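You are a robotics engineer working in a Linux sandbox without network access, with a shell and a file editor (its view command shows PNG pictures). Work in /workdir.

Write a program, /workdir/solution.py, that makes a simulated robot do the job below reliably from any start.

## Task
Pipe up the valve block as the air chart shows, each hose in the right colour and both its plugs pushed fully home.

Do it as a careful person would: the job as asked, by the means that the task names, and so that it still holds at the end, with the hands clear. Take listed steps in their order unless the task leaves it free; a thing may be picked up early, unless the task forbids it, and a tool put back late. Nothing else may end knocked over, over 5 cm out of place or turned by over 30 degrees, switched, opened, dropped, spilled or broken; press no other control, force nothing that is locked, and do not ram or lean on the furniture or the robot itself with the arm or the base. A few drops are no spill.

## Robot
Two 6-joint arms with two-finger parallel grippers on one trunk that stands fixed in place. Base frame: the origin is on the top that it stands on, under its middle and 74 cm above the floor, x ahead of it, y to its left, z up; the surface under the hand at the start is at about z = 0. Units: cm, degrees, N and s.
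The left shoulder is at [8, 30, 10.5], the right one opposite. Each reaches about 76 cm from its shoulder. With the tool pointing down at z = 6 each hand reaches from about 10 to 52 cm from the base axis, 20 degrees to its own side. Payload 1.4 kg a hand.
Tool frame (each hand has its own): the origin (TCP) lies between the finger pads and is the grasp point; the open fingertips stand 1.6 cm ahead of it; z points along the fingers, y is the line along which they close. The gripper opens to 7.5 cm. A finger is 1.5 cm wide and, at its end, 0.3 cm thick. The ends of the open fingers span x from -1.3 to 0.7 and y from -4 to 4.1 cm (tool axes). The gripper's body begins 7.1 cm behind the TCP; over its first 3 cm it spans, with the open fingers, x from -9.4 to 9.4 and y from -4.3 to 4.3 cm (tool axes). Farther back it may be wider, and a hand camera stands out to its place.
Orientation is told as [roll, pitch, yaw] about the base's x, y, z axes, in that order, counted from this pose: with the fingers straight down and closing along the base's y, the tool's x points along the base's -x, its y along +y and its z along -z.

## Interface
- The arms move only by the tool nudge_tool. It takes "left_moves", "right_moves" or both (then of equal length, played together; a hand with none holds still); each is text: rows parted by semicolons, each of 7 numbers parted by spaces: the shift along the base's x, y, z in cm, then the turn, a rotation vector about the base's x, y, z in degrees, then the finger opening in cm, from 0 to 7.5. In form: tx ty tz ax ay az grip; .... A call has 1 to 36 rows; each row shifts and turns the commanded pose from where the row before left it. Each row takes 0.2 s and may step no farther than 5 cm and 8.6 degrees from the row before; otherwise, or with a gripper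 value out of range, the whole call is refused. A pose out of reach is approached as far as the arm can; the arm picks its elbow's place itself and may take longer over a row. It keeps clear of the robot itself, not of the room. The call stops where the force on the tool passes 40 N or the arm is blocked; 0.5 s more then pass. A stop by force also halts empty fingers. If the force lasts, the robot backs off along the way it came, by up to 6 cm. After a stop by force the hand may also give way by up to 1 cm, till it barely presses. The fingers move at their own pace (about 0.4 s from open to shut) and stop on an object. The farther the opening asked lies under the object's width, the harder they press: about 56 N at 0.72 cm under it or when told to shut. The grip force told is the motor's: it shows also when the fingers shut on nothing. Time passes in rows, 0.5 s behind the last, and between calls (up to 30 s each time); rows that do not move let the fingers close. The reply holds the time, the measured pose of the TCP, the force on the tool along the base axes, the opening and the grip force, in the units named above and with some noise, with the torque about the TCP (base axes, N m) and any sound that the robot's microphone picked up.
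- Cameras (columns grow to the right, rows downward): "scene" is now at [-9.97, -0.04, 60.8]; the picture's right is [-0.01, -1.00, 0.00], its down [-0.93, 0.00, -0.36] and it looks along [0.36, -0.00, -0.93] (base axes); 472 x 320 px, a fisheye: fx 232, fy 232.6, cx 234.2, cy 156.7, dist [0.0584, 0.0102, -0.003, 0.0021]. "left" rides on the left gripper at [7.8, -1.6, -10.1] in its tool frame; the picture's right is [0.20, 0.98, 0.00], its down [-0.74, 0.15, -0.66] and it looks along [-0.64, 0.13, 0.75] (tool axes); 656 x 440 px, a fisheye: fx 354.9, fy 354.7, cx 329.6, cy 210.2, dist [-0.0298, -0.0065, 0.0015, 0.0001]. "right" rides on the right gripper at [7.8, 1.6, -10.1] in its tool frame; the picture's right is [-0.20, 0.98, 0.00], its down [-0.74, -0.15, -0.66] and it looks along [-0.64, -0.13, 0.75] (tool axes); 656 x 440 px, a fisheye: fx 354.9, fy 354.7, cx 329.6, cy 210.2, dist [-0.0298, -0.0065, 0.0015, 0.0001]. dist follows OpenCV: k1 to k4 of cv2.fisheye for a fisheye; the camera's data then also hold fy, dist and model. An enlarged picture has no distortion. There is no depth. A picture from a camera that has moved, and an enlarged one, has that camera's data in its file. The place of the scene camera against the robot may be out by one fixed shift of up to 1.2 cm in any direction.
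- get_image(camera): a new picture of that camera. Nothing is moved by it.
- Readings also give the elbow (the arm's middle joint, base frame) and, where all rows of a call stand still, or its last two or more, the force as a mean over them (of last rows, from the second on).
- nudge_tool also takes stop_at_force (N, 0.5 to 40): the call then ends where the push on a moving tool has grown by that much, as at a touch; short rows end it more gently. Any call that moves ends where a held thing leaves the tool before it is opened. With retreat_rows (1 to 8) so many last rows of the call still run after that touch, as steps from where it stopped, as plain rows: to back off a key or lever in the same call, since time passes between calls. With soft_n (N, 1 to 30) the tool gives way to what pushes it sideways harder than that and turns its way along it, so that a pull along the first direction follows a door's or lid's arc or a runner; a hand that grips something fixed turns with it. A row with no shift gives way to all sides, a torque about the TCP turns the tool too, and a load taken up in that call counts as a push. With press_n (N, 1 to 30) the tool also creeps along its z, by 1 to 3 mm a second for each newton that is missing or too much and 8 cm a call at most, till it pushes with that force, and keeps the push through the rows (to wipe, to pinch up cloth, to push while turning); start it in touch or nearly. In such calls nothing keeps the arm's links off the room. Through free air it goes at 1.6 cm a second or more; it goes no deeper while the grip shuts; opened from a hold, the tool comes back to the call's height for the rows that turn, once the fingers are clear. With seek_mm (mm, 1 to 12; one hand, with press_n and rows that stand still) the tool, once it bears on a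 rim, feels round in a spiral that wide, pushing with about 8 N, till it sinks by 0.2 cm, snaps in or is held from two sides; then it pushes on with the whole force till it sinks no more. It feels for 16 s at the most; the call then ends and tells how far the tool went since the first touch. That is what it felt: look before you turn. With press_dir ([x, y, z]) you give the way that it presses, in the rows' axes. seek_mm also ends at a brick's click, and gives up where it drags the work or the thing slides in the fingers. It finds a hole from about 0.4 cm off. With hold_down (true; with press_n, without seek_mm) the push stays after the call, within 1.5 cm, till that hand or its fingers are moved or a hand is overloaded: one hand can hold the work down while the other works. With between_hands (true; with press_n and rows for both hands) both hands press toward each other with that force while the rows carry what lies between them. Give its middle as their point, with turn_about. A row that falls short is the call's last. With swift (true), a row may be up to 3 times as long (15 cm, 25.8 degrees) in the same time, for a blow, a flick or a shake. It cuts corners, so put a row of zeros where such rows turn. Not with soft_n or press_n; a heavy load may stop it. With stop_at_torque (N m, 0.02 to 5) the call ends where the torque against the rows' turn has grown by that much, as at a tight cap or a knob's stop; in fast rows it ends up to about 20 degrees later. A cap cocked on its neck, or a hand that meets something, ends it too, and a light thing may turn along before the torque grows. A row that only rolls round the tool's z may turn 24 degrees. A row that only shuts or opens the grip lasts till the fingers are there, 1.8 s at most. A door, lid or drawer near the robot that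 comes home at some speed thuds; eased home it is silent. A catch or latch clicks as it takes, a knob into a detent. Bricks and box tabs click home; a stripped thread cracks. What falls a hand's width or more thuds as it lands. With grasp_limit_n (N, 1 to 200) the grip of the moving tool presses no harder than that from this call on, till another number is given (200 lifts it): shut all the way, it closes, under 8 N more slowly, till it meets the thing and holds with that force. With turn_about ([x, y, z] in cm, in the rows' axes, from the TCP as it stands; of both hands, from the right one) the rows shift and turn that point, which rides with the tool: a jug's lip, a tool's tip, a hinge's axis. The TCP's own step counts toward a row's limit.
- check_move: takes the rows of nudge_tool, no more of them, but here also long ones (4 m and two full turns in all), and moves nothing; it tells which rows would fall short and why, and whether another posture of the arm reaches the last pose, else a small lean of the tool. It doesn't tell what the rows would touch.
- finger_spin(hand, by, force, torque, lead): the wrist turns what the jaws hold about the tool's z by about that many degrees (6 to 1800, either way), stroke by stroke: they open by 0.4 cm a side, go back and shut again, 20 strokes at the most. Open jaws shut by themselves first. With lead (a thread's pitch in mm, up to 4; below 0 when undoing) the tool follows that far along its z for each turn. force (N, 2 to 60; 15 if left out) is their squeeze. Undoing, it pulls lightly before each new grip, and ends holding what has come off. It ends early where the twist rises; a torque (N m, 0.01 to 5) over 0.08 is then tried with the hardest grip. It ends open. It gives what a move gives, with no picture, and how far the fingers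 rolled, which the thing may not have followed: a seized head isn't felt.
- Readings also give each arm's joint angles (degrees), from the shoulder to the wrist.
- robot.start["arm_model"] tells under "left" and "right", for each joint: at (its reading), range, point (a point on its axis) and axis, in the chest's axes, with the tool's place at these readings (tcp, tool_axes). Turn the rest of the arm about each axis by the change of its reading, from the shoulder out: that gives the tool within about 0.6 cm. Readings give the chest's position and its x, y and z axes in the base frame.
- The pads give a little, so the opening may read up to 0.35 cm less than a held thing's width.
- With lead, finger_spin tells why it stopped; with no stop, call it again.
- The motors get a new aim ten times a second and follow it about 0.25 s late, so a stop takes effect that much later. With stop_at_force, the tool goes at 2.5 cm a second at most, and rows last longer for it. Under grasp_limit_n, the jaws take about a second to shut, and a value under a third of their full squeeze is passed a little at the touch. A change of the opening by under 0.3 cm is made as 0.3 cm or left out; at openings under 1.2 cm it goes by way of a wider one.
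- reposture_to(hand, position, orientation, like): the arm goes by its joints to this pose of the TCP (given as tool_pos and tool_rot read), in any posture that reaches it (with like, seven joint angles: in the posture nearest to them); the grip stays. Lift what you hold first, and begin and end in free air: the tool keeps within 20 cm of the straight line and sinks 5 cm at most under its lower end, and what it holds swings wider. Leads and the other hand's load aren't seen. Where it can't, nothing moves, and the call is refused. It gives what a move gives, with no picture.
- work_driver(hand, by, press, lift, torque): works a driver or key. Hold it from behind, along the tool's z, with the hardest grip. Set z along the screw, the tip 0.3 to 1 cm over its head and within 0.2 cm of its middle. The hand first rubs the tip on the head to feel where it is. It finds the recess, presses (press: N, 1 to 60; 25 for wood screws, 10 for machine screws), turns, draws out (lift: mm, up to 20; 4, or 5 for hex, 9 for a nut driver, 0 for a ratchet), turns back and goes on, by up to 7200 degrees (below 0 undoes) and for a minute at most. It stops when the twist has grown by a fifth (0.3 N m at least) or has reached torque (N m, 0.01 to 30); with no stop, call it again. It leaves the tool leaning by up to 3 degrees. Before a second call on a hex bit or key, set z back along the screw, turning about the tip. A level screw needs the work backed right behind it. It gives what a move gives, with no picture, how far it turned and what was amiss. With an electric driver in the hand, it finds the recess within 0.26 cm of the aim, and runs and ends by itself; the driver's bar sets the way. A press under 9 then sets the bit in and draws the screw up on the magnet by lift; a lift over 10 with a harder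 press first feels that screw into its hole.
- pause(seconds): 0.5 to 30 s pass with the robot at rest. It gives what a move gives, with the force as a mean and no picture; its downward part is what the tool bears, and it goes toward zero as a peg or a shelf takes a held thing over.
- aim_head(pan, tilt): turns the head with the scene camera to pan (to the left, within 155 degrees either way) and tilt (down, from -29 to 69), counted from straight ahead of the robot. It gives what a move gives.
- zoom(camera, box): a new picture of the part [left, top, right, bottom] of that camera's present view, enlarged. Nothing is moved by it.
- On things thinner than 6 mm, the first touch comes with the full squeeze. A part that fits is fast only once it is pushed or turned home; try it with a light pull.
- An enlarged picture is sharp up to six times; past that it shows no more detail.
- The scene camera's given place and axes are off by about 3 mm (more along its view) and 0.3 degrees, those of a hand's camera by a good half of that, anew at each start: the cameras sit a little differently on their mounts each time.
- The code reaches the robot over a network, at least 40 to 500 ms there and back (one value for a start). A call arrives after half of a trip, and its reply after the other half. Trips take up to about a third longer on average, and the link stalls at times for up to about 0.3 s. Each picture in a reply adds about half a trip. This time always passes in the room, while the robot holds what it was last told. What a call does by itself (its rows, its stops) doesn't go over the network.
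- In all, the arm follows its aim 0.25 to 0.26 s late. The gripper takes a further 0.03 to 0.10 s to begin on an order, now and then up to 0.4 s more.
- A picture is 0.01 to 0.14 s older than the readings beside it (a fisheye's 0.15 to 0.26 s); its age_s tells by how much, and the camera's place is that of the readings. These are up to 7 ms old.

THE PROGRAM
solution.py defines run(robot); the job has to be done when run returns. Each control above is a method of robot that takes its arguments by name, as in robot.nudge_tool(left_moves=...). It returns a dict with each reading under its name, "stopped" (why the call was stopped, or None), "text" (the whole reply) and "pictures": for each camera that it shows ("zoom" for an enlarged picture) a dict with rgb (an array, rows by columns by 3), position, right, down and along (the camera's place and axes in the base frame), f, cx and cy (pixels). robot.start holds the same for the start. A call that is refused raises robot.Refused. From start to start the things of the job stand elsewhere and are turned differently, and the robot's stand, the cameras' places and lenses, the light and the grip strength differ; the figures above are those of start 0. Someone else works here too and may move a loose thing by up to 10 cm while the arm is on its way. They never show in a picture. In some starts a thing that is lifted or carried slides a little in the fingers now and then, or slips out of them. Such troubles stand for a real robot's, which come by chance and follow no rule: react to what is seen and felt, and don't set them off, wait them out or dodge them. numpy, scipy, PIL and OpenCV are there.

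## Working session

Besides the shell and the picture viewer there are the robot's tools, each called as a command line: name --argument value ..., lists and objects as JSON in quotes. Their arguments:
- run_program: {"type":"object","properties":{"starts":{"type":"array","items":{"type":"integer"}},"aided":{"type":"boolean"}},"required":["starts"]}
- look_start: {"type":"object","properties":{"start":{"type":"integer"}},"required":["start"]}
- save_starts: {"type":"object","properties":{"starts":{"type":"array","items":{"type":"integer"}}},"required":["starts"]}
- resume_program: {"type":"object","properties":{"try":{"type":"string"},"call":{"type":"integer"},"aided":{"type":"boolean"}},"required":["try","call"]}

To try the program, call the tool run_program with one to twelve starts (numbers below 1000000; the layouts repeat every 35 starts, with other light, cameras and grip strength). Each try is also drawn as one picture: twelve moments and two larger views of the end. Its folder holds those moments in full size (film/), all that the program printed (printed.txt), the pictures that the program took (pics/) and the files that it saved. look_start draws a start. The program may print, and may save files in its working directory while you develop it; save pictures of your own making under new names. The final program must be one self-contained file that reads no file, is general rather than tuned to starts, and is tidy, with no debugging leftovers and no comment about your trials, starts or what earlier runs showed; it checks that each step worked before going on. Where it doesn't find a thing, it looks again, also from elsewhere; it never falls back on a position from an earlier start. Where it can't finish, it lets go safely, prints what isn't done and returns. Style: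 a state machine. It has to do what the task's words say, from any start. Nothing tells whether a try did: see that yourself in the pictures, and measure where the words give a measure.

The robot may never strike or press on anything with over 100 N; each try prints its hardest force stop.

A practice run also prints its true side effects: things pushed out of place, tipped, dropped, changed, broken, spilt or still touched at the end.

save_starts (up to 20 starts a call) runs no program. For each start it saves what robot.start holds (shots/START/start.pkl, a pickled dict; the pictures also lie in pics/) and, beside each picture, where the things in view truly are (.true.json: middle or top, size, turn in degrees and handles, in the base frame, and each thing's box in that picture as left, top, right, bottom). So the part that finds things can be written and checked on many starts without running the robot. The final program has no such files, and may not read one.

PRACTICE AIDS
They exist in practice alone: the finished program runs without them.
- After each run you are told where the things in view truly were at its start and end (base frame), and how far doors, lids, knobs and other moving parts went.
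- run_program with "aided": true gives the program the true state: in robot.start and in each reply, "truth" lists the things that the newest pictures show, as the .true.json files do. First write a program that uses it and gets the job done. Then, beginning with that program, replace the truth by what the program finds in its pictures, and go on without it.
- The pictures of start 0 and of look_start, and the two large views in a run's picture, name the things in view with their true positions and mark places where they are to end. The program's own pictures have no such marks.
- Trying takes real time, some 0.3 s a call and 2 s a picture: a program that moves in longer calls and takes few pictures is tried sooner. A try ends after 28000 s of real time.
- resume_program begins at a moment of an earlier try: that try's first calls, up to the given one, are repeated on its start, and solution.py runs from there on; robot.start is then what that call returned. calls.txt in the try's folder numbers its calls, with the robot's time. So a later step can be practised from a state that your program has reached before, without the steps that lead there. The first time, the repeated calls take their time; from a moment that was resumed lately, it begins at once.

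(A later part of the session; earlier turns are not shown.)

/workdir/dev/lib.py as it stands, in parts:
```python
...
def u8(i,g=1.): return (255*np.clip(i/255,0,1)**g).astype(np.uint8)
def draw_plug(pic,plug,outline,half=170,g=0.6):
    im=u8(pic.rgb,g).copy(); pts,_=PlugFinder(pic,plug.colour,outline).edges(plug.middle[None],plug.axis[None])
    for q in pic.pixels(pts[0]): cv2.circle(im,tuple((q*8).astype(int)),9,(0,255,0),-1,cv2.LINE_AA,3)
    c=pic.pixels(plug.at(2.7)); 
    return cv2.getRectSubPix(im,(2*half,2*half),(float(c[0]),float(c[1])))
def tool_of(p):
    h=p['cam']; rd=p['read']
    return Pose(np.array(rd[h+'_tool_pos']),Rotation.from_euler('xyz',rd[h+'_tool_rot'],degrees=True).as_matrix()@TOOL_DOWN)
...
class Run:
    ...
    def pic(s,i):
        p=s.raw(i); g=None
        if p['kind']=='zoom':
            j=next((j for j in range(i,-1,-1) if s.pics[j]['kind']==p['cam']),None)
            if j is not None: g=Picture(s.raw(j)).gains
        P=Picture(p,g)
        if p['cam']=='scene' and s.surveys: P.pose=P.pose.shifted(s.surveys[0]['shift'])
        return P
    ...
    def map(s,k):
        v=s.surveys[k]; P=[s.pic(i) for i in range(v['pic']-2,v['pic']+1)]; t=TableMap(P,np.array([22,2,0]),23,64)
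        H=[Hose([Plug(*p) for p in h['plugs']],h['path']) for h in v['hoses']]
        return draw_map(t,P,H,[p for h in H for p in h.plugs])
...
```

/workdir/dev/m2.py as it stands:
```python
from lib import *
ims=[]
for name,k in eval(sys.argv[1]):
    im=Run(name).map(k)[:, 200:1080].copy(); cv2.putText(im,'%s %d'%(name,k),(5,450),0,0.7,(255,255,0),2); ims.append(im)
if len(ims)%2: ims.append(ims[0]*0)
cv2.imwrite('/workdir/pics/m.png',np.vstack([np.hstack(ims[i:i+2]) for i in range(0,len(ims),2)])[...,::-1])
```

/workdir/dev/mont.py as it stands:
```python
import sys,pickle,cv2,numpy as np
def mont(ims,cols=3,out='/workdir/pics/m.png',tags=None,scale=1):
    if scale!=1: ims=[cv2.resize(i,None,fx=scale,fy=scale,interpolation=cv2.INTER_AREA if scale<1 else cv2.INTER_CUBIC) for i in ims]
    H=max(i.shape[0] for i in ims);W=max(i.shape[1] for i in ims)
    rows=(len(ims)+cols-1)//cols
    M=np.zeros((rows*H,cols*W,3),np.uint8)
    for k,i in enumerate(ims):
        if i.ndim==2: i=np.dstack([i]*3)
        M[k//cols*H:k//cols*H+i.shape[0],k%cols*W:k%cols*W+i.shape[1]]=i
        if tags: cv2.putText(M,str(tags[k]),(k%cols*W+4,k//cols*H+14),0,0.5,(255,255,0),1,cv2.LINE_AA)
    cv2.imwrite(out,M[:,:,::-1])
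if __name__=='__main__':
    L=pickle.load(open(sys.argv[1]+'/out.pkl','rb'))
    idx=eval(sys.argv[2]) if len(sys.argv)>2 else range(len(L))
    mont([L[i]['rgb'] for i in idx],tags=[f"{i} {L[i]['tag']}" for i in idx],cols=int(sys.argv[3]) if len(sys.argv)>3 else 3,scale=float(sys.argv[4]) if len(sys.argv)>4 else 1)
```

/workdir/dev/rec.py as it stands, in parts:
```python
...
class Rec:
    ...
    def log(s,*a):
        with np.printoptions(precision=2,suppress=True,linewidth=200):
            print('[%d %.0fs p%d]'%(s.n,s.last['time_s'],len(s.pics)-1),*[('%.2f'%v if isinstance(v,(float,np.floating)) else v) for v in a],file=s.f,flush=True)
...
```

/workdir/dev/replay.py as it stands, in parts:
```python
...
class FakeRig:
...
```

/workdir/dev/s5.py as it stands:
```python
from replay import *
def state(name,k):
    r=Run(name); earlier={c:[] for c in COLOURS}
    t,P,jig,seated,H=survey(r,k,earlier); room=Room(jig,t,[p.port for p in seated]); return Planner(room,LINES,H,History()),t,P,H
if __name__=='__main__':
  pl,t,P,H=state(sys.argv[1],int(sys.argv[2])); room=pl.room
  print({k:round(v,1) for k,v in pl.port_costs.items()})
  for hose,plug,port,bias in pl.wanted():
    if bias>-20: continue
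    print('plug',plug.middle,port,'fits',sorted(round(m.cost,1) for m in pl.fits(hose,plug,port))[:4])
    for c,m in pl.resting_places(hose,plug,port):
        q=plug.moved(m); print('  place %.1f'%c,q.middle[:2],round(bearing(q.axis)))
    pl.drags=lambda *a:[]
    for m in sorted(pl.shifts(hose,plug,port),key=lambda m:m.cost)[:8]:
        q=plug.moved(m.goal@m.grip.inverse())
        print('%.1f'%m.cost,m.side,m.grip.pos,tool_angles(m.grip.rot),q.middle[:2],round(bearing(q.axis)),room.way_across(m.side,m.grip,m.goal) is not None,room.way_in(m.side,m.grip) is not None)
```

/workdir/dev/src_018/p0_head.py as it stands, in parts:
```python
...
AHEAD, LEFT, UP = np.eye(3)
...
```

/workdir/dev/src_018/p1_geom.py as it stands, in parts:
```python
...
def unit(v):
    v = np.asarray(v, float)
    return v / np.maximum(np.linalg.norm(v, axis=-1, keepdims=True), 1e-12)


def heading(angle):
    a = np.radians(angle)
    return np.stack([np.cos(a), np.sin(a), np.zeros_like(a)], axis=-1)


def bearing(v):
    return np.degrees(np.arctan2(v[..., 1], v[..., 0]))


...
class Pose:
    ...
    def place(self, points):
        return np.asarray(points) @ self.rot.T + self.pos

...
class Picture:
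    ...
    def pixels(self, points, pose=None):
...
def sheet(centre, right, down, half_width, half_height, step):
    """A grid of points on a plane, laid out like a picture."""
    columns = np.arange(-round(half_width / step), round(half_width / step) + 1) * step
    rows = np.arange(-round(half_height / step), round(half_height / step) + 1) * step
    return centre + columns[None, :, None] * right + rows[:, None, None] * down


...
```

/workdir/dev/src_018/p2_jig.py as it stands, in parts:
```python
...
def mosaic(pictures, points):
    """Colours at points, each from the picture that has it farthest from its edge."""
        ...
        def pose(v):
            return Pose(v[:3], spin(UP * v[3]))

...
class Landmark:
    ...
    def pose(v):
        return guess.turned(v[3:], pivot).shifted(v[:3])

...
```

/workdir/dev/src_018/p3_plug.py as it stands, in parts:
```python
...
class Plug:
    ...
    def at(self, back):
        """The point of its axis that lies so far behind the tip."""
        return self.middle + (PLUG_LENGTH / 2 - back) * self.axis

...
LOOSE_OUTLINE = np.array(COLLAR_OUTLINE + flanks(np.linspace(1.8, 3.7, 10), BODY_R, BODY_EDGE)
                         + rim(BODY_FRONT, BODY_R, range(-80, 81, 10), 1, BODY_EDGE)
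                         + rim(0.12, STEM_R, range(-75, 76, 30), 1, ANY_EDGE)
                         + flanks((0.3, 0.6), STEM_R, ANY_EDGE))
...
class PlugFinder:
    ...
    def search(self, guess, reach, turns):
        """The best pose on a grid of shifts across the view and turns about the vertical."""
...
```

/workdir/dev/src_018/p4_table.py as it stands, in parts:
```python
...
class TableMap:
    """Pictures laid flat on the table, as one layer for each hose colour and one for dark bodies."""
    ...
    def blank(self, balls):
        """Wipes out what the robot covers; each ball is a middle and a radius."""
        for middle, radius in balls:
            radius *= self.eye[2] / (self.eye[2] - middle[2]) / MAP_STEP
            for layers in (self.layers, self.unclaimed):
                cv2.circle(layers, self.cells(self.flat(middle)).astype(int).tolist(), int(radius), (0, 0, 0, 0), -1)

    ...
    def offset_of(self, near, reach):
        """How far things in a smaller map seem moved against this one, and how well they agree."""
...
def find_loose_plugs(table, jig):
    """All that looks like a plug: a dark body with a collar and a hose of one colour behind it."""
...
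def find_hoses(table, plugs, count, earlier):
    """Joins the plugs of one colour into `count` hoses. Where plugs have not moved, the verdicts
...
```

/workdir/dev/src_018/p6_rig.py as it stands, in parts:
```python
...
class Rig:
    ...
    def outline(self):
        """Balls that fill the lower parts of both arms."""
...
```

View /workdir/pics/m.png

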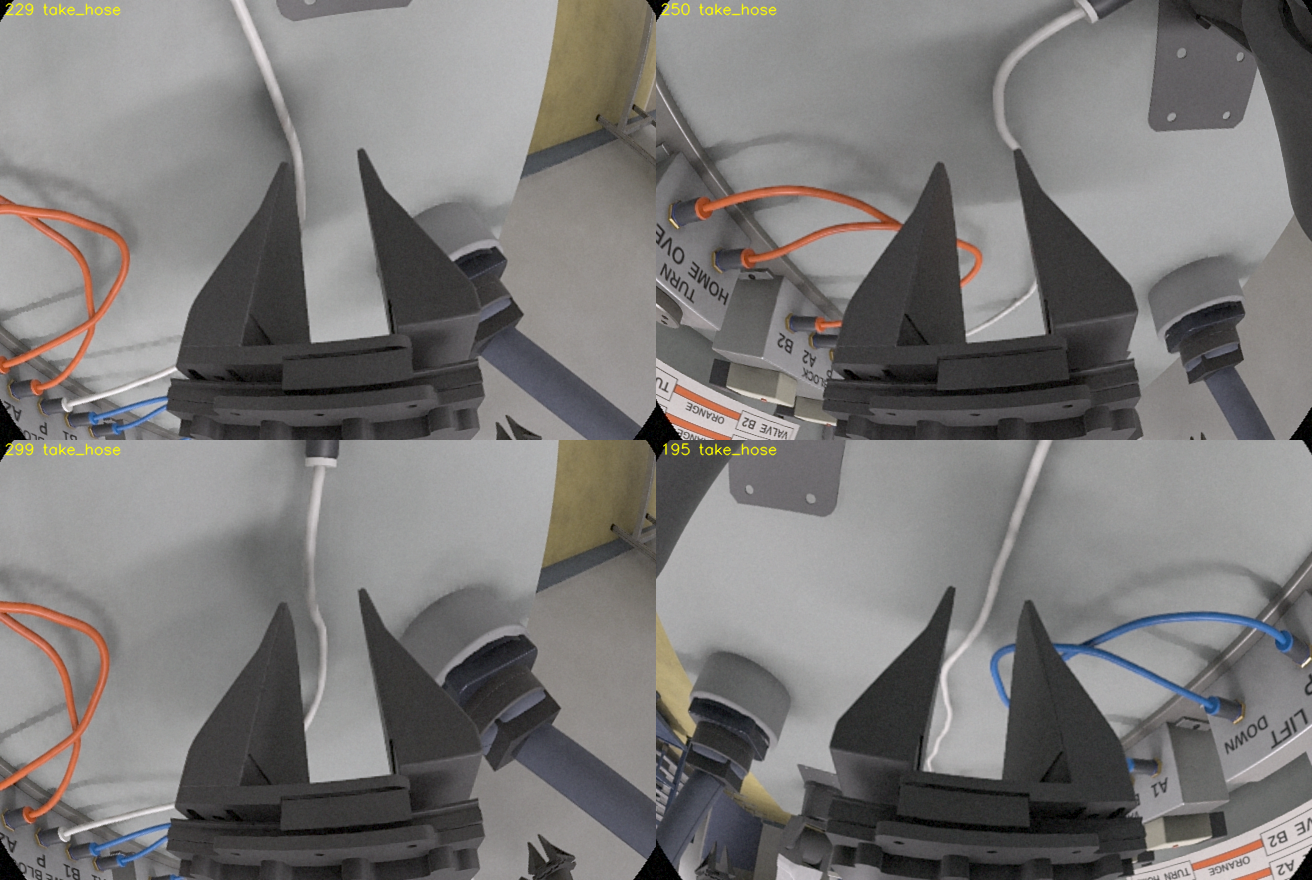

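```bash
cd /workdir/dev; cat > o5.py <<'E'
from replay import *
r=Run('018_start51'); ims=[]
FING=[np.array([(x,sign*y,z) for z,xs,ys in((1.7,(0.7,-1.3),(1.3,1.8)),(-2.5,(1.3,-4.0),(1.3,3.6)),(-5.5,(1.6,-9.4),(1.3,4.6))) for x in xs for y in ys]) for sign in(-1,1)]+[np.array(list(itertools.product((1.6,-9.4),(-4.6,4.6),(-5.5,-8.0))))]
for i in (229,195):
    P=r.pic(i); T=tool_of(r.pics[i]); im=u8(P.rgb,.6).copy()
    for f in FING: cv2.polylines(im,[cv2.convexHull(np.int32(P.pixels(T.place(f))))],True,(0,255,0))
    ims.append(im)
mont(ims,2)
E
python o5.py
```

```text
(no output)
```

View /workdir/pics/m.png

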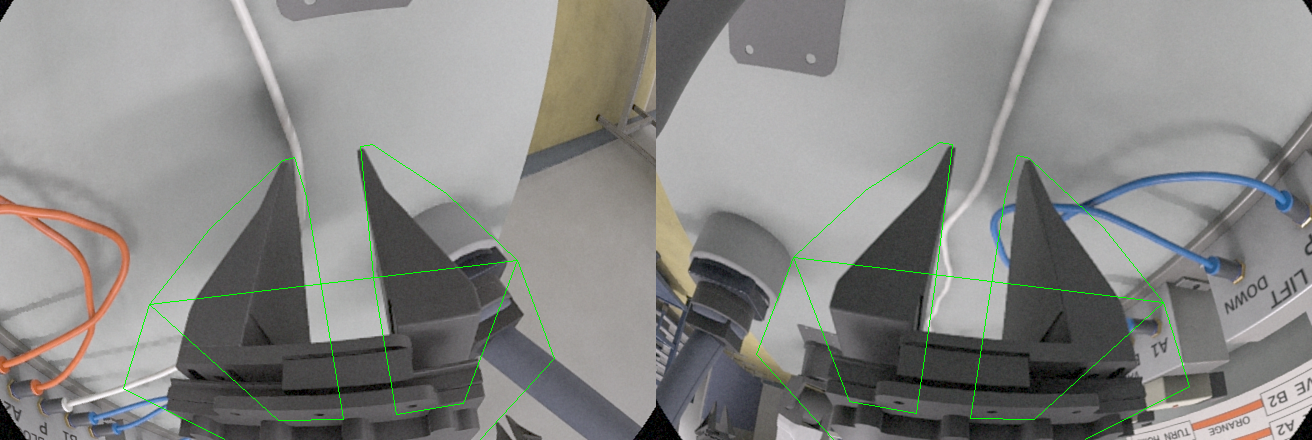

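```bash
cd /workdir/dev; cat > o6.py <<'E'
from replay import *
import multiprocessing as mp
vec=lambda s:np.array([float(x) for x in s.split()])
FING=[np.array([(x,sign*y,z) for x,z,outer in((0.6,1.6,1.7),(0.6,-4.6,3.8),(-9.4,-5.3,3.8)) for y in(1.5,outer)]) for sign in(-1,1)]+[np.array(list(itertools.product((-0.4,-9.4),(-4.3,4.3),(-5.7,-8.0))))]
def one(name):
    out=[]; L=open('/workdir/runs/'+name+'/log.txt').read().split('\n'); pn=lambda l:int(l.split()[2][1:-1]); r=Run(name); n=0
    for i,l in enumerate(L):
        if 'MOVE' in l: mv=l; k=next(k for k,v in enumerate(r.surveys) if v['pic']==pn(l))
        if '] offset' in l:
            pp=pn(l); m=re.search(r'grip \[([^]]*)\] \[([^]]*)\]',mv); g=vec(m.group(1)); kind=mv.split()[4]
            if kind=='fit':
                q=re.search(r'\[([^]]*)\] (\S+)',mv.split('MOVE')[1]); g=vec(q.group(1))-2.25*heading(float(q.group(2)))
            n+=1
            if name in('018_start46','018_start81') and n>14 and n%5: continue
            v=r.surveys[k]; P=[r.pic(j) for j in range(v['pic']-2,v['pic']+1)]
            t=TableMap(P,np.array([22,2,0]),23,64); f=FakeRig(); f.reading=r.pics[v['pic']]['read']; t.blank(f.outline())
            pic=r.pic(pp); a=t.offset_of(TableMap([pic],g,7.0,7.0),3.5); T=tool_of(r.pics[pp])
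            for f in FING: cv2.fillConvexPoly(pic.rgb,cv2.convexHull(np.int32(pic.pixels(T.place(f)))),0)
            b=t.offset_of(TableMap([pic],g,7.0,7.0),3.5)
            s=next((x for x in L[i:i+12] if '] sight' in x),None) if kind=='fit' else None
            e=''
            if s:
                eye=pic.pose.pos; q=vec(re.search(r'\[([^]]*)\]',s.split('sight')[1]).group(1)); q=eye+(q-eye)*(eye[2]-.7)/(eye[2]-q[2]); tr=q-vec(re.search(r'\[([^]]*)\]',mv.split('MOVE')[1]).group(1))
                e=(np.linalg.norm((a[0]-tr)[:2]),np.linalg.norm((b[0]-tr)[:2]))
            out.append((name,pp,kind,mv.split()[7],a,b,e))
    return out
if __name__=='__main__':
    with mp.Pool(2) as pool: R=sum(pool.map(one,[d[14:] for d in sorted(glob.glob('/workdir/runs/018_*'))]),[])
    pickle.dump(R,open('o6.pkl','wb'))
    for name,pp,kind,c,a,b,e in R:
        if kind=='shift' and (min(a[1],b[1])<0.55 or np.linalg.norm(a[0]-b[0])>1): print(name,pp,c,a[0][:2],'%.2f'%a[1],b[0][:2],'%.2f'%b[1])
    E=np.array([x[6] for x in R if x[6]]); print(len(E),np.percentile(E,[50,80,90,95,100],axis=0).T)
    print(np.percentile([(x[4][1],x[5][1]) for x in R if x[2]=='shift'],[5,10,25,50,75],axis=0).T)
E
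OMP_NUM_THREADS=1 timeout 570 python o6.py
```

```text
018_start18 261 blue [-0.32 -0.45] 0.55 [-0.28 -0.44] 0.70
018_start18 372 white [ 0.03 -3.06] 0.40 [-0.46 -0.48] 0.45
018_start18 379 white [-0.51 -0.49] 0.37 [-0.31 -0.33] 0.45
018_start18 386 white [-1.25 -3.28] 0.32 [-2.07 -3.17] 0.39
018_start18 414 white [0.09 0.18] 0.38 [-0.93 -3.01] 0.40
018_start18 421 white [0.1  0.25] 0.38 [-0.97 -2.99] 0.39
018_start18 428 white [0.1  0.23] 0.39 [-0.98 -3.06] 0.39
018_start18 435 white [0.2  0.16] 0.39 [-0.91 -3.12] 0.37
018_start18 442 white [0.12 0.24] 0.38 [-0.98 -3.07] 0.39
018_start18 449 white [0.09 0.25] 0.38 [-1.01 -3.08] 0.40
018_start18 456 white [0.13 0.18] 0.38 [-0.99 -3.06] 0.40
018_start18 463 white [-0.07  0.37] 0.56 [-0.1   0.37] 0.55
018_start35 250 white [-1.6  -1.69] 0.52 [-1.51 -1.72] 0.58
018_start38 227 white [-0.91  1.08] 0.52 [-0.9  1.1] 0.92
018_start51 195 white [ 0.85 -1.6 ] 0.51 [ 0.88 -1.54] 0.82
018_start51 229 white [0.14 0.48] 0.44 [0.19 0.26] 0.72
018_start51 250 white [-0.91  0.24] 0.29 [-0.98  0.19] 0.56
018_start51 299 white [-0.51  1.69] 0.39 [-0.5   1.73] 0.68
018_start51 334 white [ 0.61 -0.09] 0.53 [ 0.59 -0.12] 0.67
018_start51 355 white [ 0.32 -0.62] 0.52 [ 0.28 -0.65] 0.57
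018_start51 362 white [1.11 0.12] 0.54 [1.1  0.11] 0.62
018_start51 369 white [1.1  0.13] 0.49 [1.17 0.17] 0.57
018_start51 383 white [1.06 0.21] 0.51 [1.15 0.34] 0.79
018_start51 390 white [1.3  0.22] 0.58 [-3.34 -2.19] 0.70
018_start76 264 blue [-2.02  2.62] 0.50 [-2.44  2.32] 0.57
117 [[0.8  1.09 1.42 3.23 4.82]
 [0.8  1.09 1.42 3.23 4.82]]
[[0.38 0.48 0.59 0.7  0.8 ]
 [0.4  0.57 0.72 0.82 0.91]]
```

```bash
cd /workdir/dev; python m2.py "[('018_start49',k) for k in (8,9,10,11)]+[('018_start18',k) for k in (26,29,30,32,34,44)]"; grep "MOVE\|hose white\|SNAG" ../runs/018_start49/log.txt | sed -n 12,26p | cut -c1-200;  grep TRUE ../runs/018_start49/log.txt | sed -n 12p
```

```text
[247 462s p112] MOVE fit 0.04 left blue [29.93  8.36  0.7 ] -52.50 port 3 (0, 0) grip [28.85  9.77  1.57] [-52.5  38.    0. ] goal [30.75 14.01  5.37]
[292 547s p131]   hose white [(21.9, -10.1, -105, 0.91), (28.3, 38.9, 82, 0.86)] 1
[292 547s p131] MOVE fit 0.00 left white [28.27 38.95  0.7 ] 82.50 port 4 (0, 0) grip [28.04 37.18  1.57] [82.5 38.   0. ] goal [30.76 10.01  5.37]
[300 570s p135] SNAG the plug is not where it was 
[309 584s p141]   hose white [(21.9, -10.1, -105, 0.9), (28.3, 38.9, 82, 0.86)] 1
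[309 584s p141] MOVE fit 0.04 right orange [16.99 10.31  0.7 ] 112.50 port 5 (0, 0) grip [17.67  8.67  1.57] [112.5  38.    0. ] goal [30.77  6.01  5.37]
[356 677s p160]   hose white [(27.8, 39.9, 90, 0.85), (23.2, -8.7, -112, 0.78)] 1
[356 677s p160] MOVE fit 3.51 right orange [ 24.07 -23.95   0.7 ] -82.50 port 8 (15, -14) grip [ 23.86 -22.15   1.54] [-67.5  38.  -14. ] goal [ 30.81 -12.99   5.37]
[424 793s p189]   hose white [(27.5, 41.1, 98, 0.91), (21.1, -6.7, -120, 0.79)] 1
[424 793s p189] MOVE shift 4.25 left white [27.53 41.15  0.7 ] 97.50 port None (0.0, 0.0) grip [27.96 36.05  1.18] [91.5  8.   0. ] goal [22.14 36.16  2.08]
[443 842s p196]   hose white [(20.5, 41.5, 105, 0.9), (22.8, -6.3, -112, 0.56)] 1
[443 842s p196] MOVE fit 1.00 left white [20.46 41.53  0.7 ] 105.00 port 4 (0, 0) grip [20.92 39.81  1.57] [105.  38.   0.] goal [30.76 10.01  5.37]
[491 941s p215]   hose white [4, (62.0, -5.0, 0, 0.0)] 1
[494 941s p218]   hose white [4, (62.0, -4.7, 0, 0.0)] 1
[500 954s p222]   hose white [4, (62.0, -4.5, 0, 0.0)] 1
[491 941s p215]   TRUE b(36.8,35.0,4.5) b(36.8,28.0,4.5) b(36.8,18.0,4.5) b(36.8,14.0,4.5) o(36.8,6.0,4.5) o(36.8,2.0,4.5) o(36.8,-8.0,4.5) o(36.8,-13.0,4.5) w(36.8,10.0,4.5) w(20.4,-3.5,0.8)
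```

View /workdir/pics/m.png

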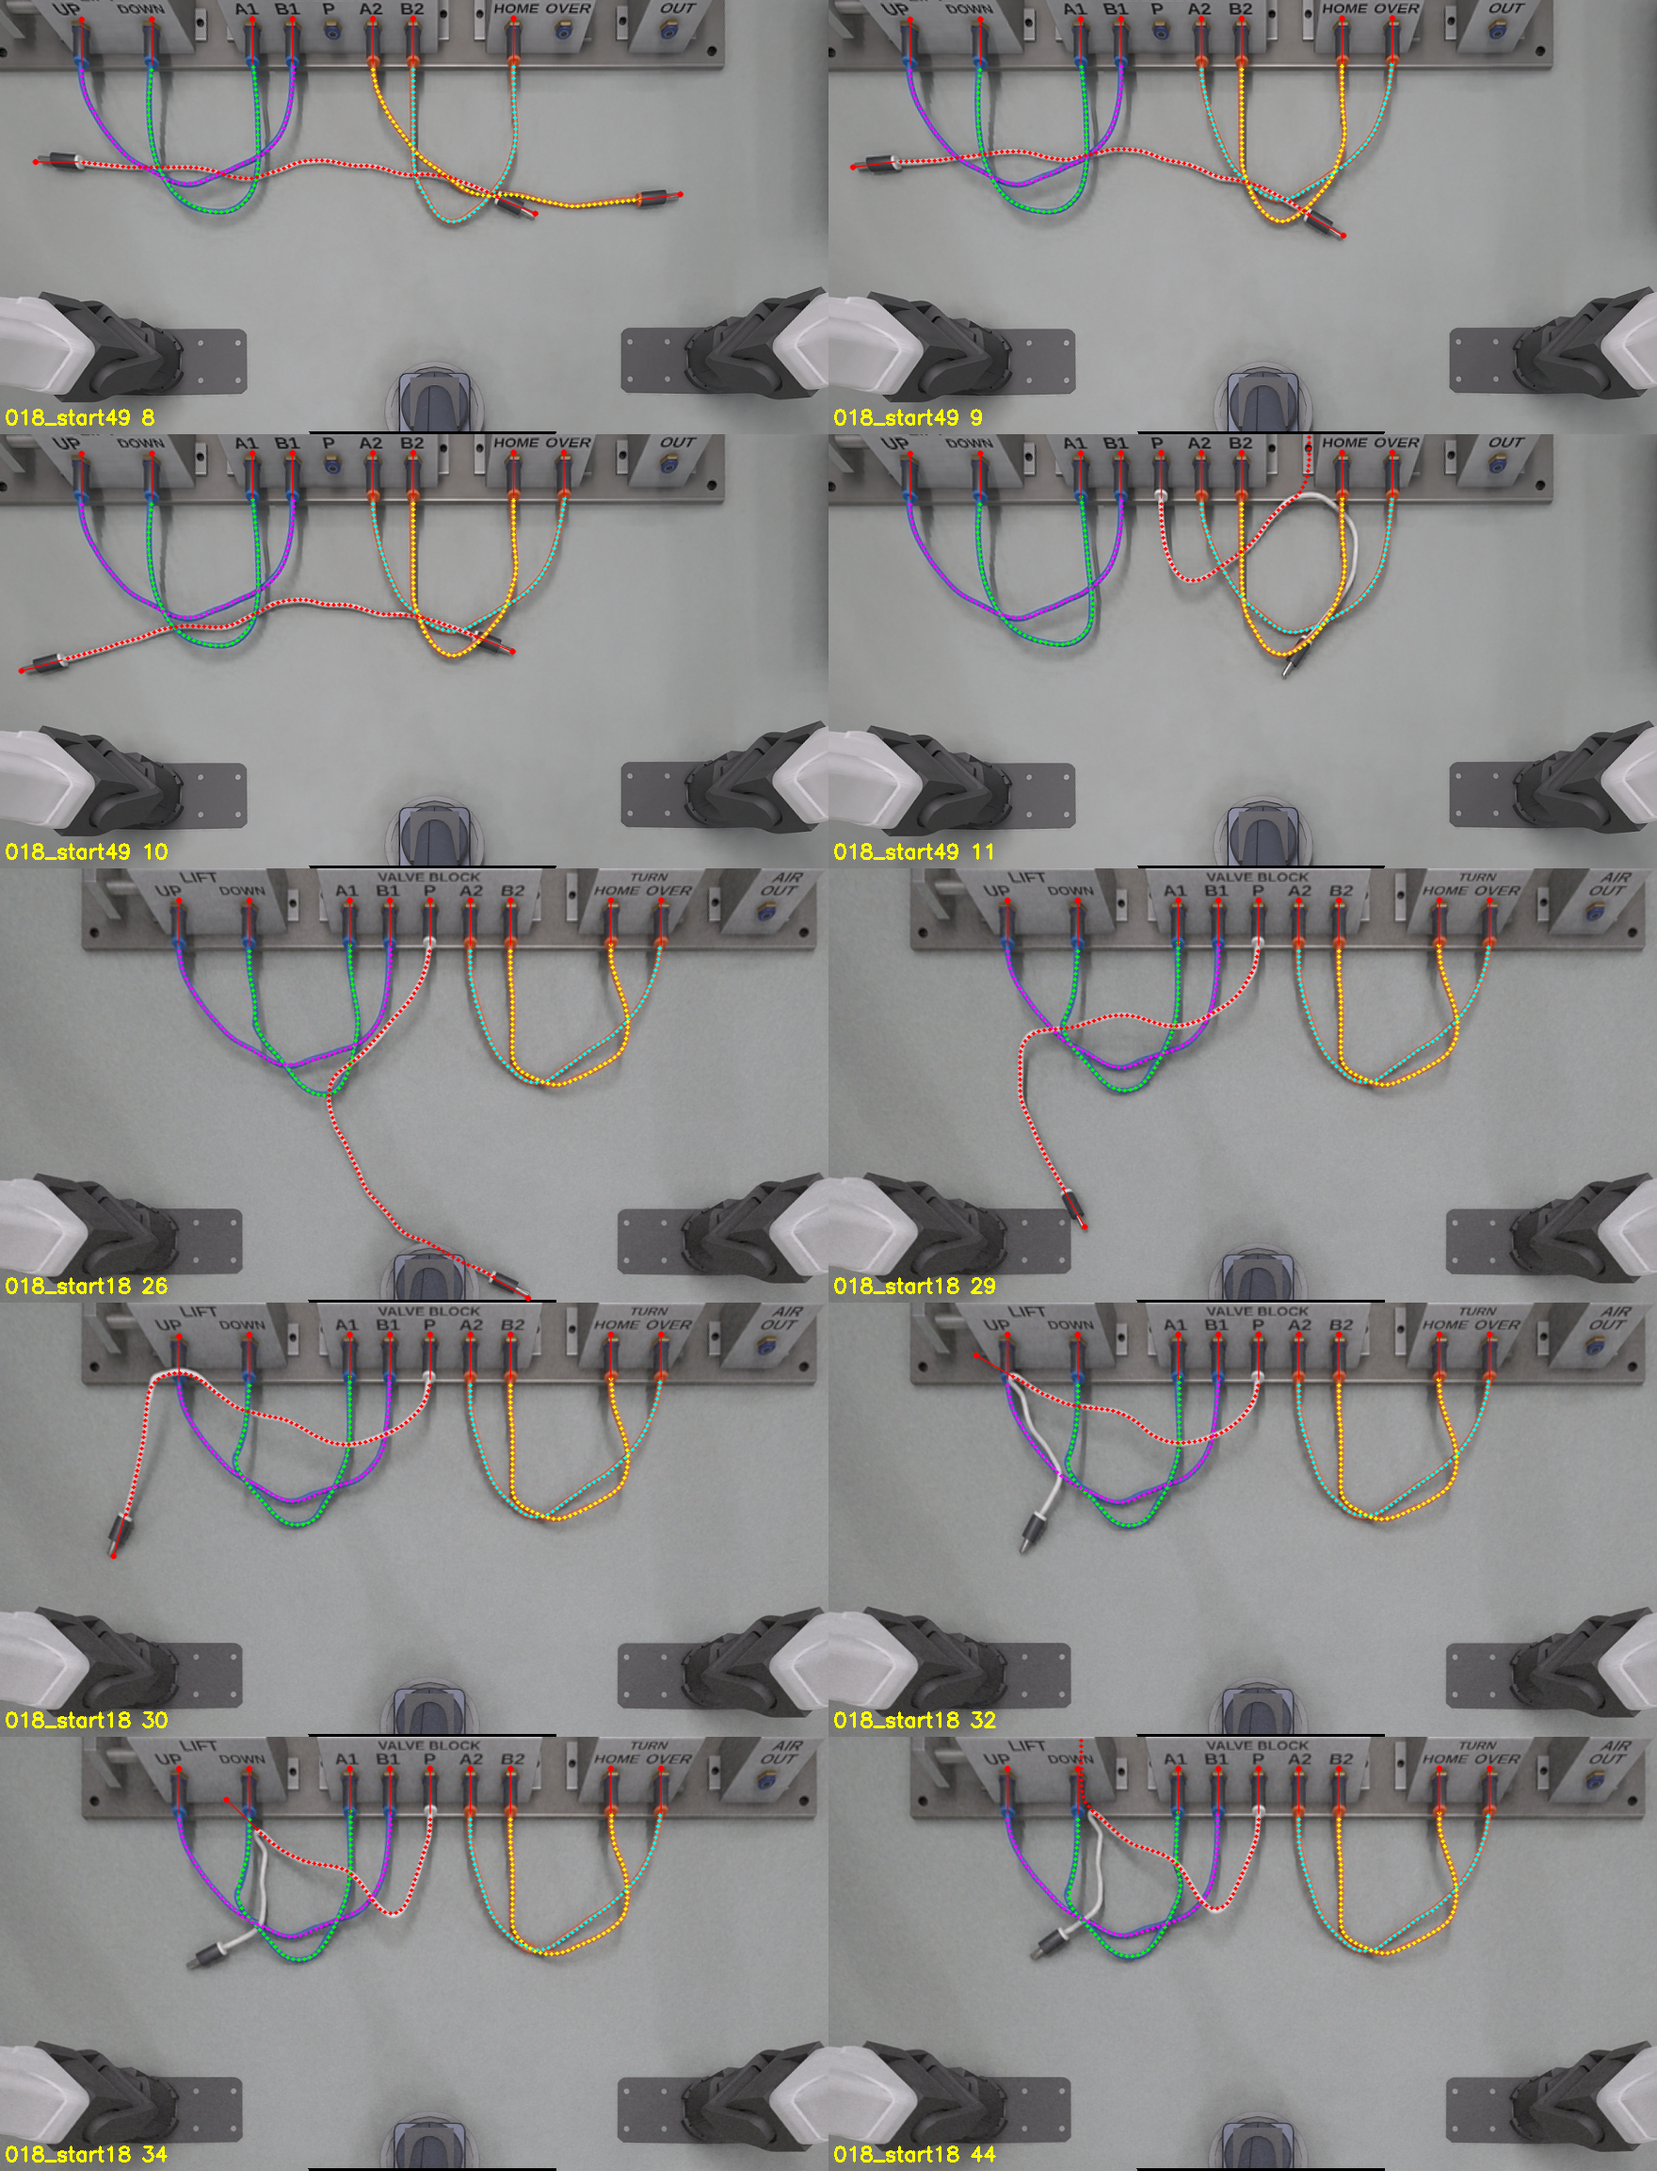

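```bash
cd /workdir/dev; grep -B6 "SNAG the plug is not where\|SNAG another plug\|SNAG the fingers do not\|SNAG the plug sits\|SNAG the plug in the" ../runs/018_*/log.txt | grep "sight\|SNAG\|offset\|held" | cut -c9-190
```

```text
018_start18/log.txt-[1112 2335s p470] offset [-1.24  3.45  0.  ] 0.44
018_start18/log.txt-[1113 2335s p471] sight [22.31 25.09  1.29] 126.03 -0.26 0.30 moved [ 1.57 -5.26  0.59]
018_start18/log.txt:[1113 2335s p471] SNAG the plug is not where it was 
018_start35/log.txt-[342 592s p149] offset [-0.17  2.72  0.  ] 0.64
018_start35/log.txt-[343 592s p150] sight [28.12 28.98  0.38] 82.74 -0.02 0.57 moved [-0.98 -2.48 -0.32]
018_start35/log.txt-[345 595s p151] sight [28.22 28.87  0.45] 80.99 -0.13 0.33 moved [ 0.1  -0.12  0.06]
018_start35/log.txt:[345 595s p151] SNAG the plug is not where it was 
018_start49/log.txt-[295 564s p132] offset [-0.8   3.29  0.  ] 0.69
018_start49/log.txt-[296 564s p133] sight [27.   38.79  0.42] 81.90 -0.03 0.58 moved [-0.47 -3.44 -0.28]
018_start49/log.txt-[298 567s p134] sight [27.12 38.68  0.45] 83.23 -0.04 0.48 moved [ 0.12 -0.1   0.03]
018_start49/log.txt-[300 570s p135] sight [27.23 38.77  0.41] 83.19 -0.02 0.37 moved [ 0.11  0.09 -0.04]
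018_start49/log.txt:[300 570s p135] SNAG the plug is not where it was 
018_start76/log.txt-[516 831s p222] held [-0.13 -0.25  0.19] along 0.20 pitch -9.90 0.55 blue
018_start76/log.txt:[516 831s p222] SNAG the plug sits badly in the fingers 
```

```bash
cd /workdir/dev; cat > t29.py <<'E'
from lib import *
import re
vec=lambda s:np.array([float(x) for x in s.split()]); ims=[]; lab=[]
for name,pp in [('018_start35',150),('018_start35',151),('018_start49',133),('018_start49',135)]:
    r=Run(name); l=next(l for l in open(r.dir+'/log.txt') if 'p%d] sight'%pp in l); m=re.search(r'sight \[([^]]*)\] (\S+) (\S+)',l)
    pl=Plug('white',vec(m.group(1)),unit(heading(float(m.group(2)))+UP*float(m.group(3)))); P=r.pic(pp); ims.append(draw_plug(P,pl,LOOSE_OUTLINE,210,1.0)); print(P.size)
mont(ims,4)
E
python t29.py; grep -h "MOVE fit\|] sight" ../runs/01[78]_*/log.txt | awk '/MOVE/{c=$8} /sight/{n=split($0,a,"moved"); k=split(a[1],b," "); print c,b[k]}' | sort | awk '{v[$1]=v[$1]" "$2; n[$1]++} END{for(c in v) print c,n[c],substr(v[c],1,260)}'
```

```text
[656 656]
[656 656]
[656 656]
[656 656]
orange 307  0.41 0.46 0.47 0.49 0.51 0.51 0.52 0.53 0.53 0.54 0.54 0.54 0.54 0.55 0.55 0.55 0.55 0.56 0.56 0.56 0.56 0.56 0.56 0.57 0.57 0.57 0.57 0.57 0.57 0.57 0.57 0.58 0.58 0.58 0.58 0.58 0.58 0.58 0.58 0.58 0.58 0.58 0.58 0.58 0.59 0.59 0.59 0.59 0.59 0.59 0.59 0.59
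white 163  0.30 0.32 0.33 0.37 0.37 0.46 0.48 0.49 0.51 0.52 0.52 0.52 0.53 0.54 0.55 0.56 0.56 0.56 0.56 0.56 0.57 0.57 0.57 0.57 0.57 0.57 0.57 0.57 0.57 0.58 0.58 0.58 0.58 0.58 0.58 0.58 0.59 0.59 0.59 0.59 0.59 0.59 0.59 0.59 0.59 0.59 0.59 0.59 0.59 0.59 0.59 0.60
blue 330  0.49 0.50 0.50 0.51 0.51 0.51 0.51 0.51 0.51 0.52 0.52 0.52 0.52 0.52 0.53 0.53 0.53 0.53 0.53 0.54 0.54 0.54 0.54 0.54 0.54 0.54 0.54 0.54 0.54 0.55 0.55 0.55 0.55 0.55 0.55 0.55 0.55 0.55 0.55 0.55 0.56 0.56 0.56 0.56 0.56 0.56 0.56 0.56 0.56 0.56 0.56 0.56
```

View /workdir/pics/m.png

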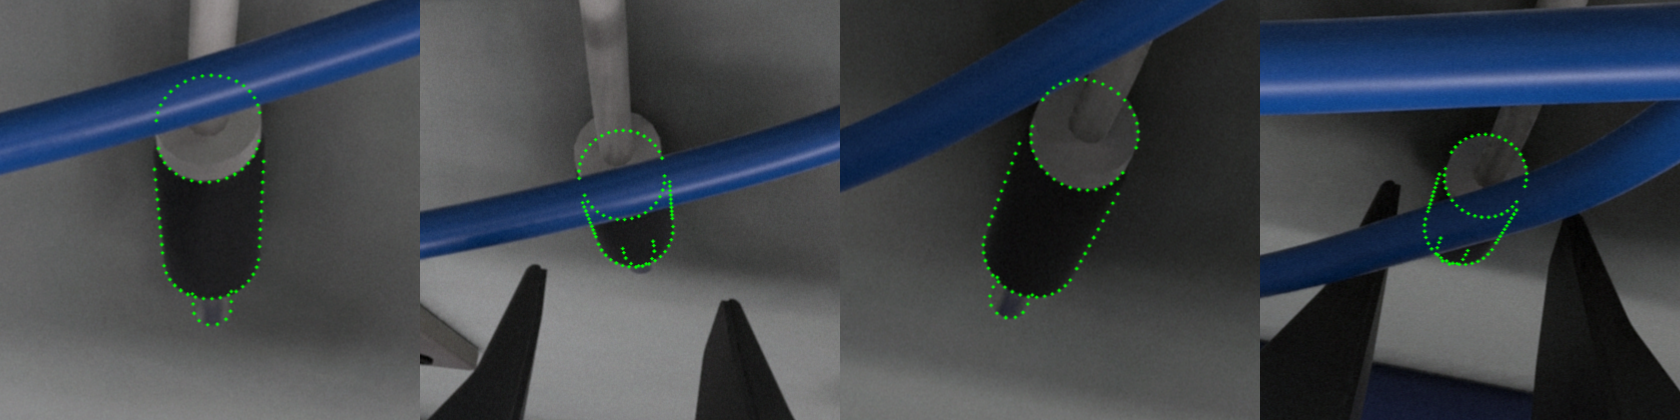

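```bash
cd /workdir/dev; cat > s13.py <<'E'
from s5 import *
pl,t,P,H=state(sys.argv[1],int(sys.argv[2])); c=np.array(eval(sys.argv[3])+(0.6,))
print([(p.colour,p.middle[:2],round(bearing(p.axis)),round(p.score,2)) for p in find_loose_plugs(t,pl.room.jig)],find_hoses.debug)
G=sheet(c,-LEFT,-AHEAD,12,12,.04); f=lambda x:np.clip(255*(x[...,[1,3,0]]+x[...,2:3]),0,255).astype(np.uint8)
mont([u8(mosaic(P,G),.8),f(t.at(G)),f(t.at(G,t.unclaimed))],3)
E
python s13.py 018_start49 11 "(27,-3)"; python s13.py 018_start18 34 "(27,18)" | head -3; python s13.py 018_start49 11 "(27,-3)" >/dev/null
```

```text
[('white', array([37.35, 10.13]), -8, np.float32(0.51)), ('white', array([37.53, -4.35]), -98, np.float32(0.49)), ('white', array([33.27,  9.86]), -165, np.float32(0.42)), ('blue', array([37.07, 35.36]), -128, np.float32(0.4)), ('blue', array([36.81, 28.01]), -135, np.float32(0.39)), ('white', array([36.93, 14.48]), 120, np.float32(0.38)), ('white', array([36.12,  9.53]), -150, np.float32(0.36)), ('orange', array([36.07,  5.66]), -165, np.float32(0.33)), ('white', array([37.26, -9.53]), -105, np.float32(0.32)), ('white', array([37.73, -0.45]), 98, np.float32(0.31)), ('orange', array([36.09,  1.39]), -158, np.float32(0.3))] ([(82.2, [(0, None)]), (261.3, [(0, 2)]), (269.6, [(1, None)])], {(0, None): 46.900000000000006, (0, 1): np.float64(418.49402542758065), (0, 2): np.float64(238.17601209538137), (0, 3): np.float64(431.231719775153), (1, None): 46.900000000000006, (1, 2): np.float64(270.7398307014615), (1, 3): np.float64(437.65259158234653), (2, None): 46.900000000000006, (2, 3): np.float64(364.61399690088), (3, None): 46.900000000000006})
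[('white', array([21.53, 24.28]), 120, np.float32(0.91)), ('white', array([36.93, 19.14]), 15, np.float32(0.63)), ('blue', array([34.92, 25.73]), -150, np.float32(0.42)), ('white', array([36.13, -0.14]), -15, np.float32(0.31))] ([(85.9, [(0, None)]), (253.7, [(1, 2)]), (254.7, [(1, None)])], {(0, None): 55.3, (0, 1): np.float64(441.17199767917054), (0, 2): np.float64(429.8239957114014), (1, None): 46.900000000000006, (1, 2): np.float64(53.72090573887262), (2, None): 46.900000000000006})
```

View /workdir/pics/m.png

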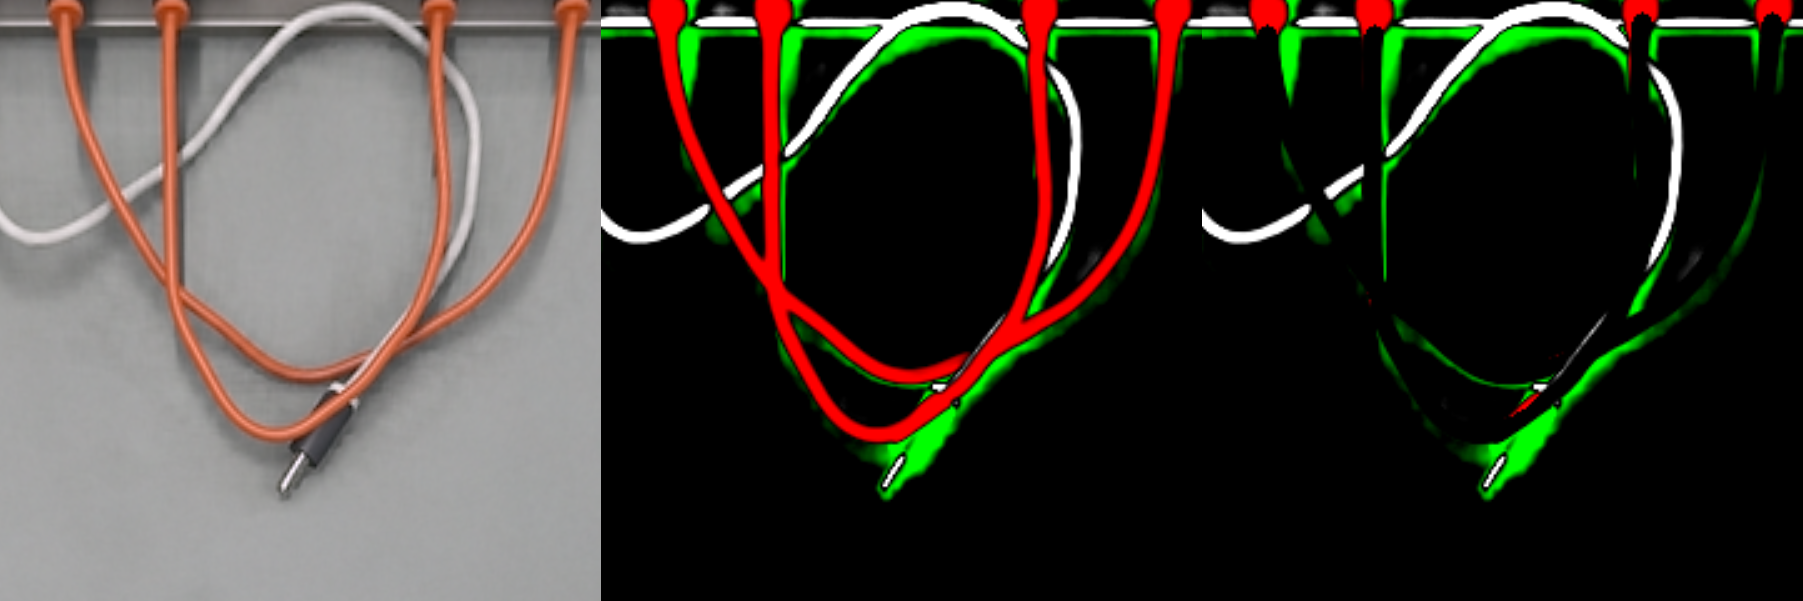

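```bash
cd /workdir/dev; cat > s14.py <<'E'
from replay import *
ims=[]
for d in sorted(glob.glob('/workdir/runs/018_*'))[:12]:
    r=Run(d[14:]); v=r.surveys[0]; P=[r.pic(i) for i in range(v['pic']-2,v['pic']+1)]; t=TableMap(P,np.array([22,2,0]),23,64); jig=Pose(*v['jig'])
    G=jig.place(sheet(np.array([0,-2,0.6-4.5]),-LEFT,-AHEAD,48,4,.05)); W=t.at(G)[...,2]; prof=W[:,200:-200].mean(1); xs=4-np.arange(len(prof))*.05
    on=xs[(prof>0.25)]; print(d[14:],jig.pos,on.min() if len(on) else None,on.max() if len(on) else None,prof.max().round(2))
    ims.append(np.clip(255*(t.at(G)[...,[1,3,0]]+W[...,None]),0,255).astype(np.uint8))
cv2.imwrite('/workdir/pics/m.png',np.vstack(ims[:8])[...,::-1])
E
python s14.py
```

```text
018_start18 [37.    0.34  4.5 ] -0.2999999999999998 -0.10000000000000053 0.47
018_start35 [38.15  4.87  4.5 ] -0.25 -0.10000000000000053 0.43
018_start38 [36.79 -0.42  4.5 ] -0.25 -0.10000000000000053 0.45
018_start46 [37.59  0.14  4.5 ] -0.2999999999999998 -0.10000000000000053 0.5
018_start47 [37.21 -0.63  4.5 ] -0.25 -0.10000000000000053 0.5
018_start48 [36.68 -0.14  4.5 ] -0.25 -0.10000000000000053 0.39
018_start49 [38.28 10.03  4.5 ] -0.2999999999999998 -0.10000000000000053 0.51
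018_start51 [37.31 -0.43  4.5 ] -0.25 -0.10000000000000053 0.56
018_start52 [36.89  0.55  4.5 ] -0.2999999999999998 -0.10000000000000053 0.59
018_start76 [38.22  0.55  4.5 ] -0.25 -0.10000000000000053 0.4
018_start81 [37.15 -0.66  4.5 ] -0.2999999999999998 -0.15000000000000036 0.44
018_start82 [37.14 -0.04  4.5 ] -0.25 -0.10000000000000053 0.49
```

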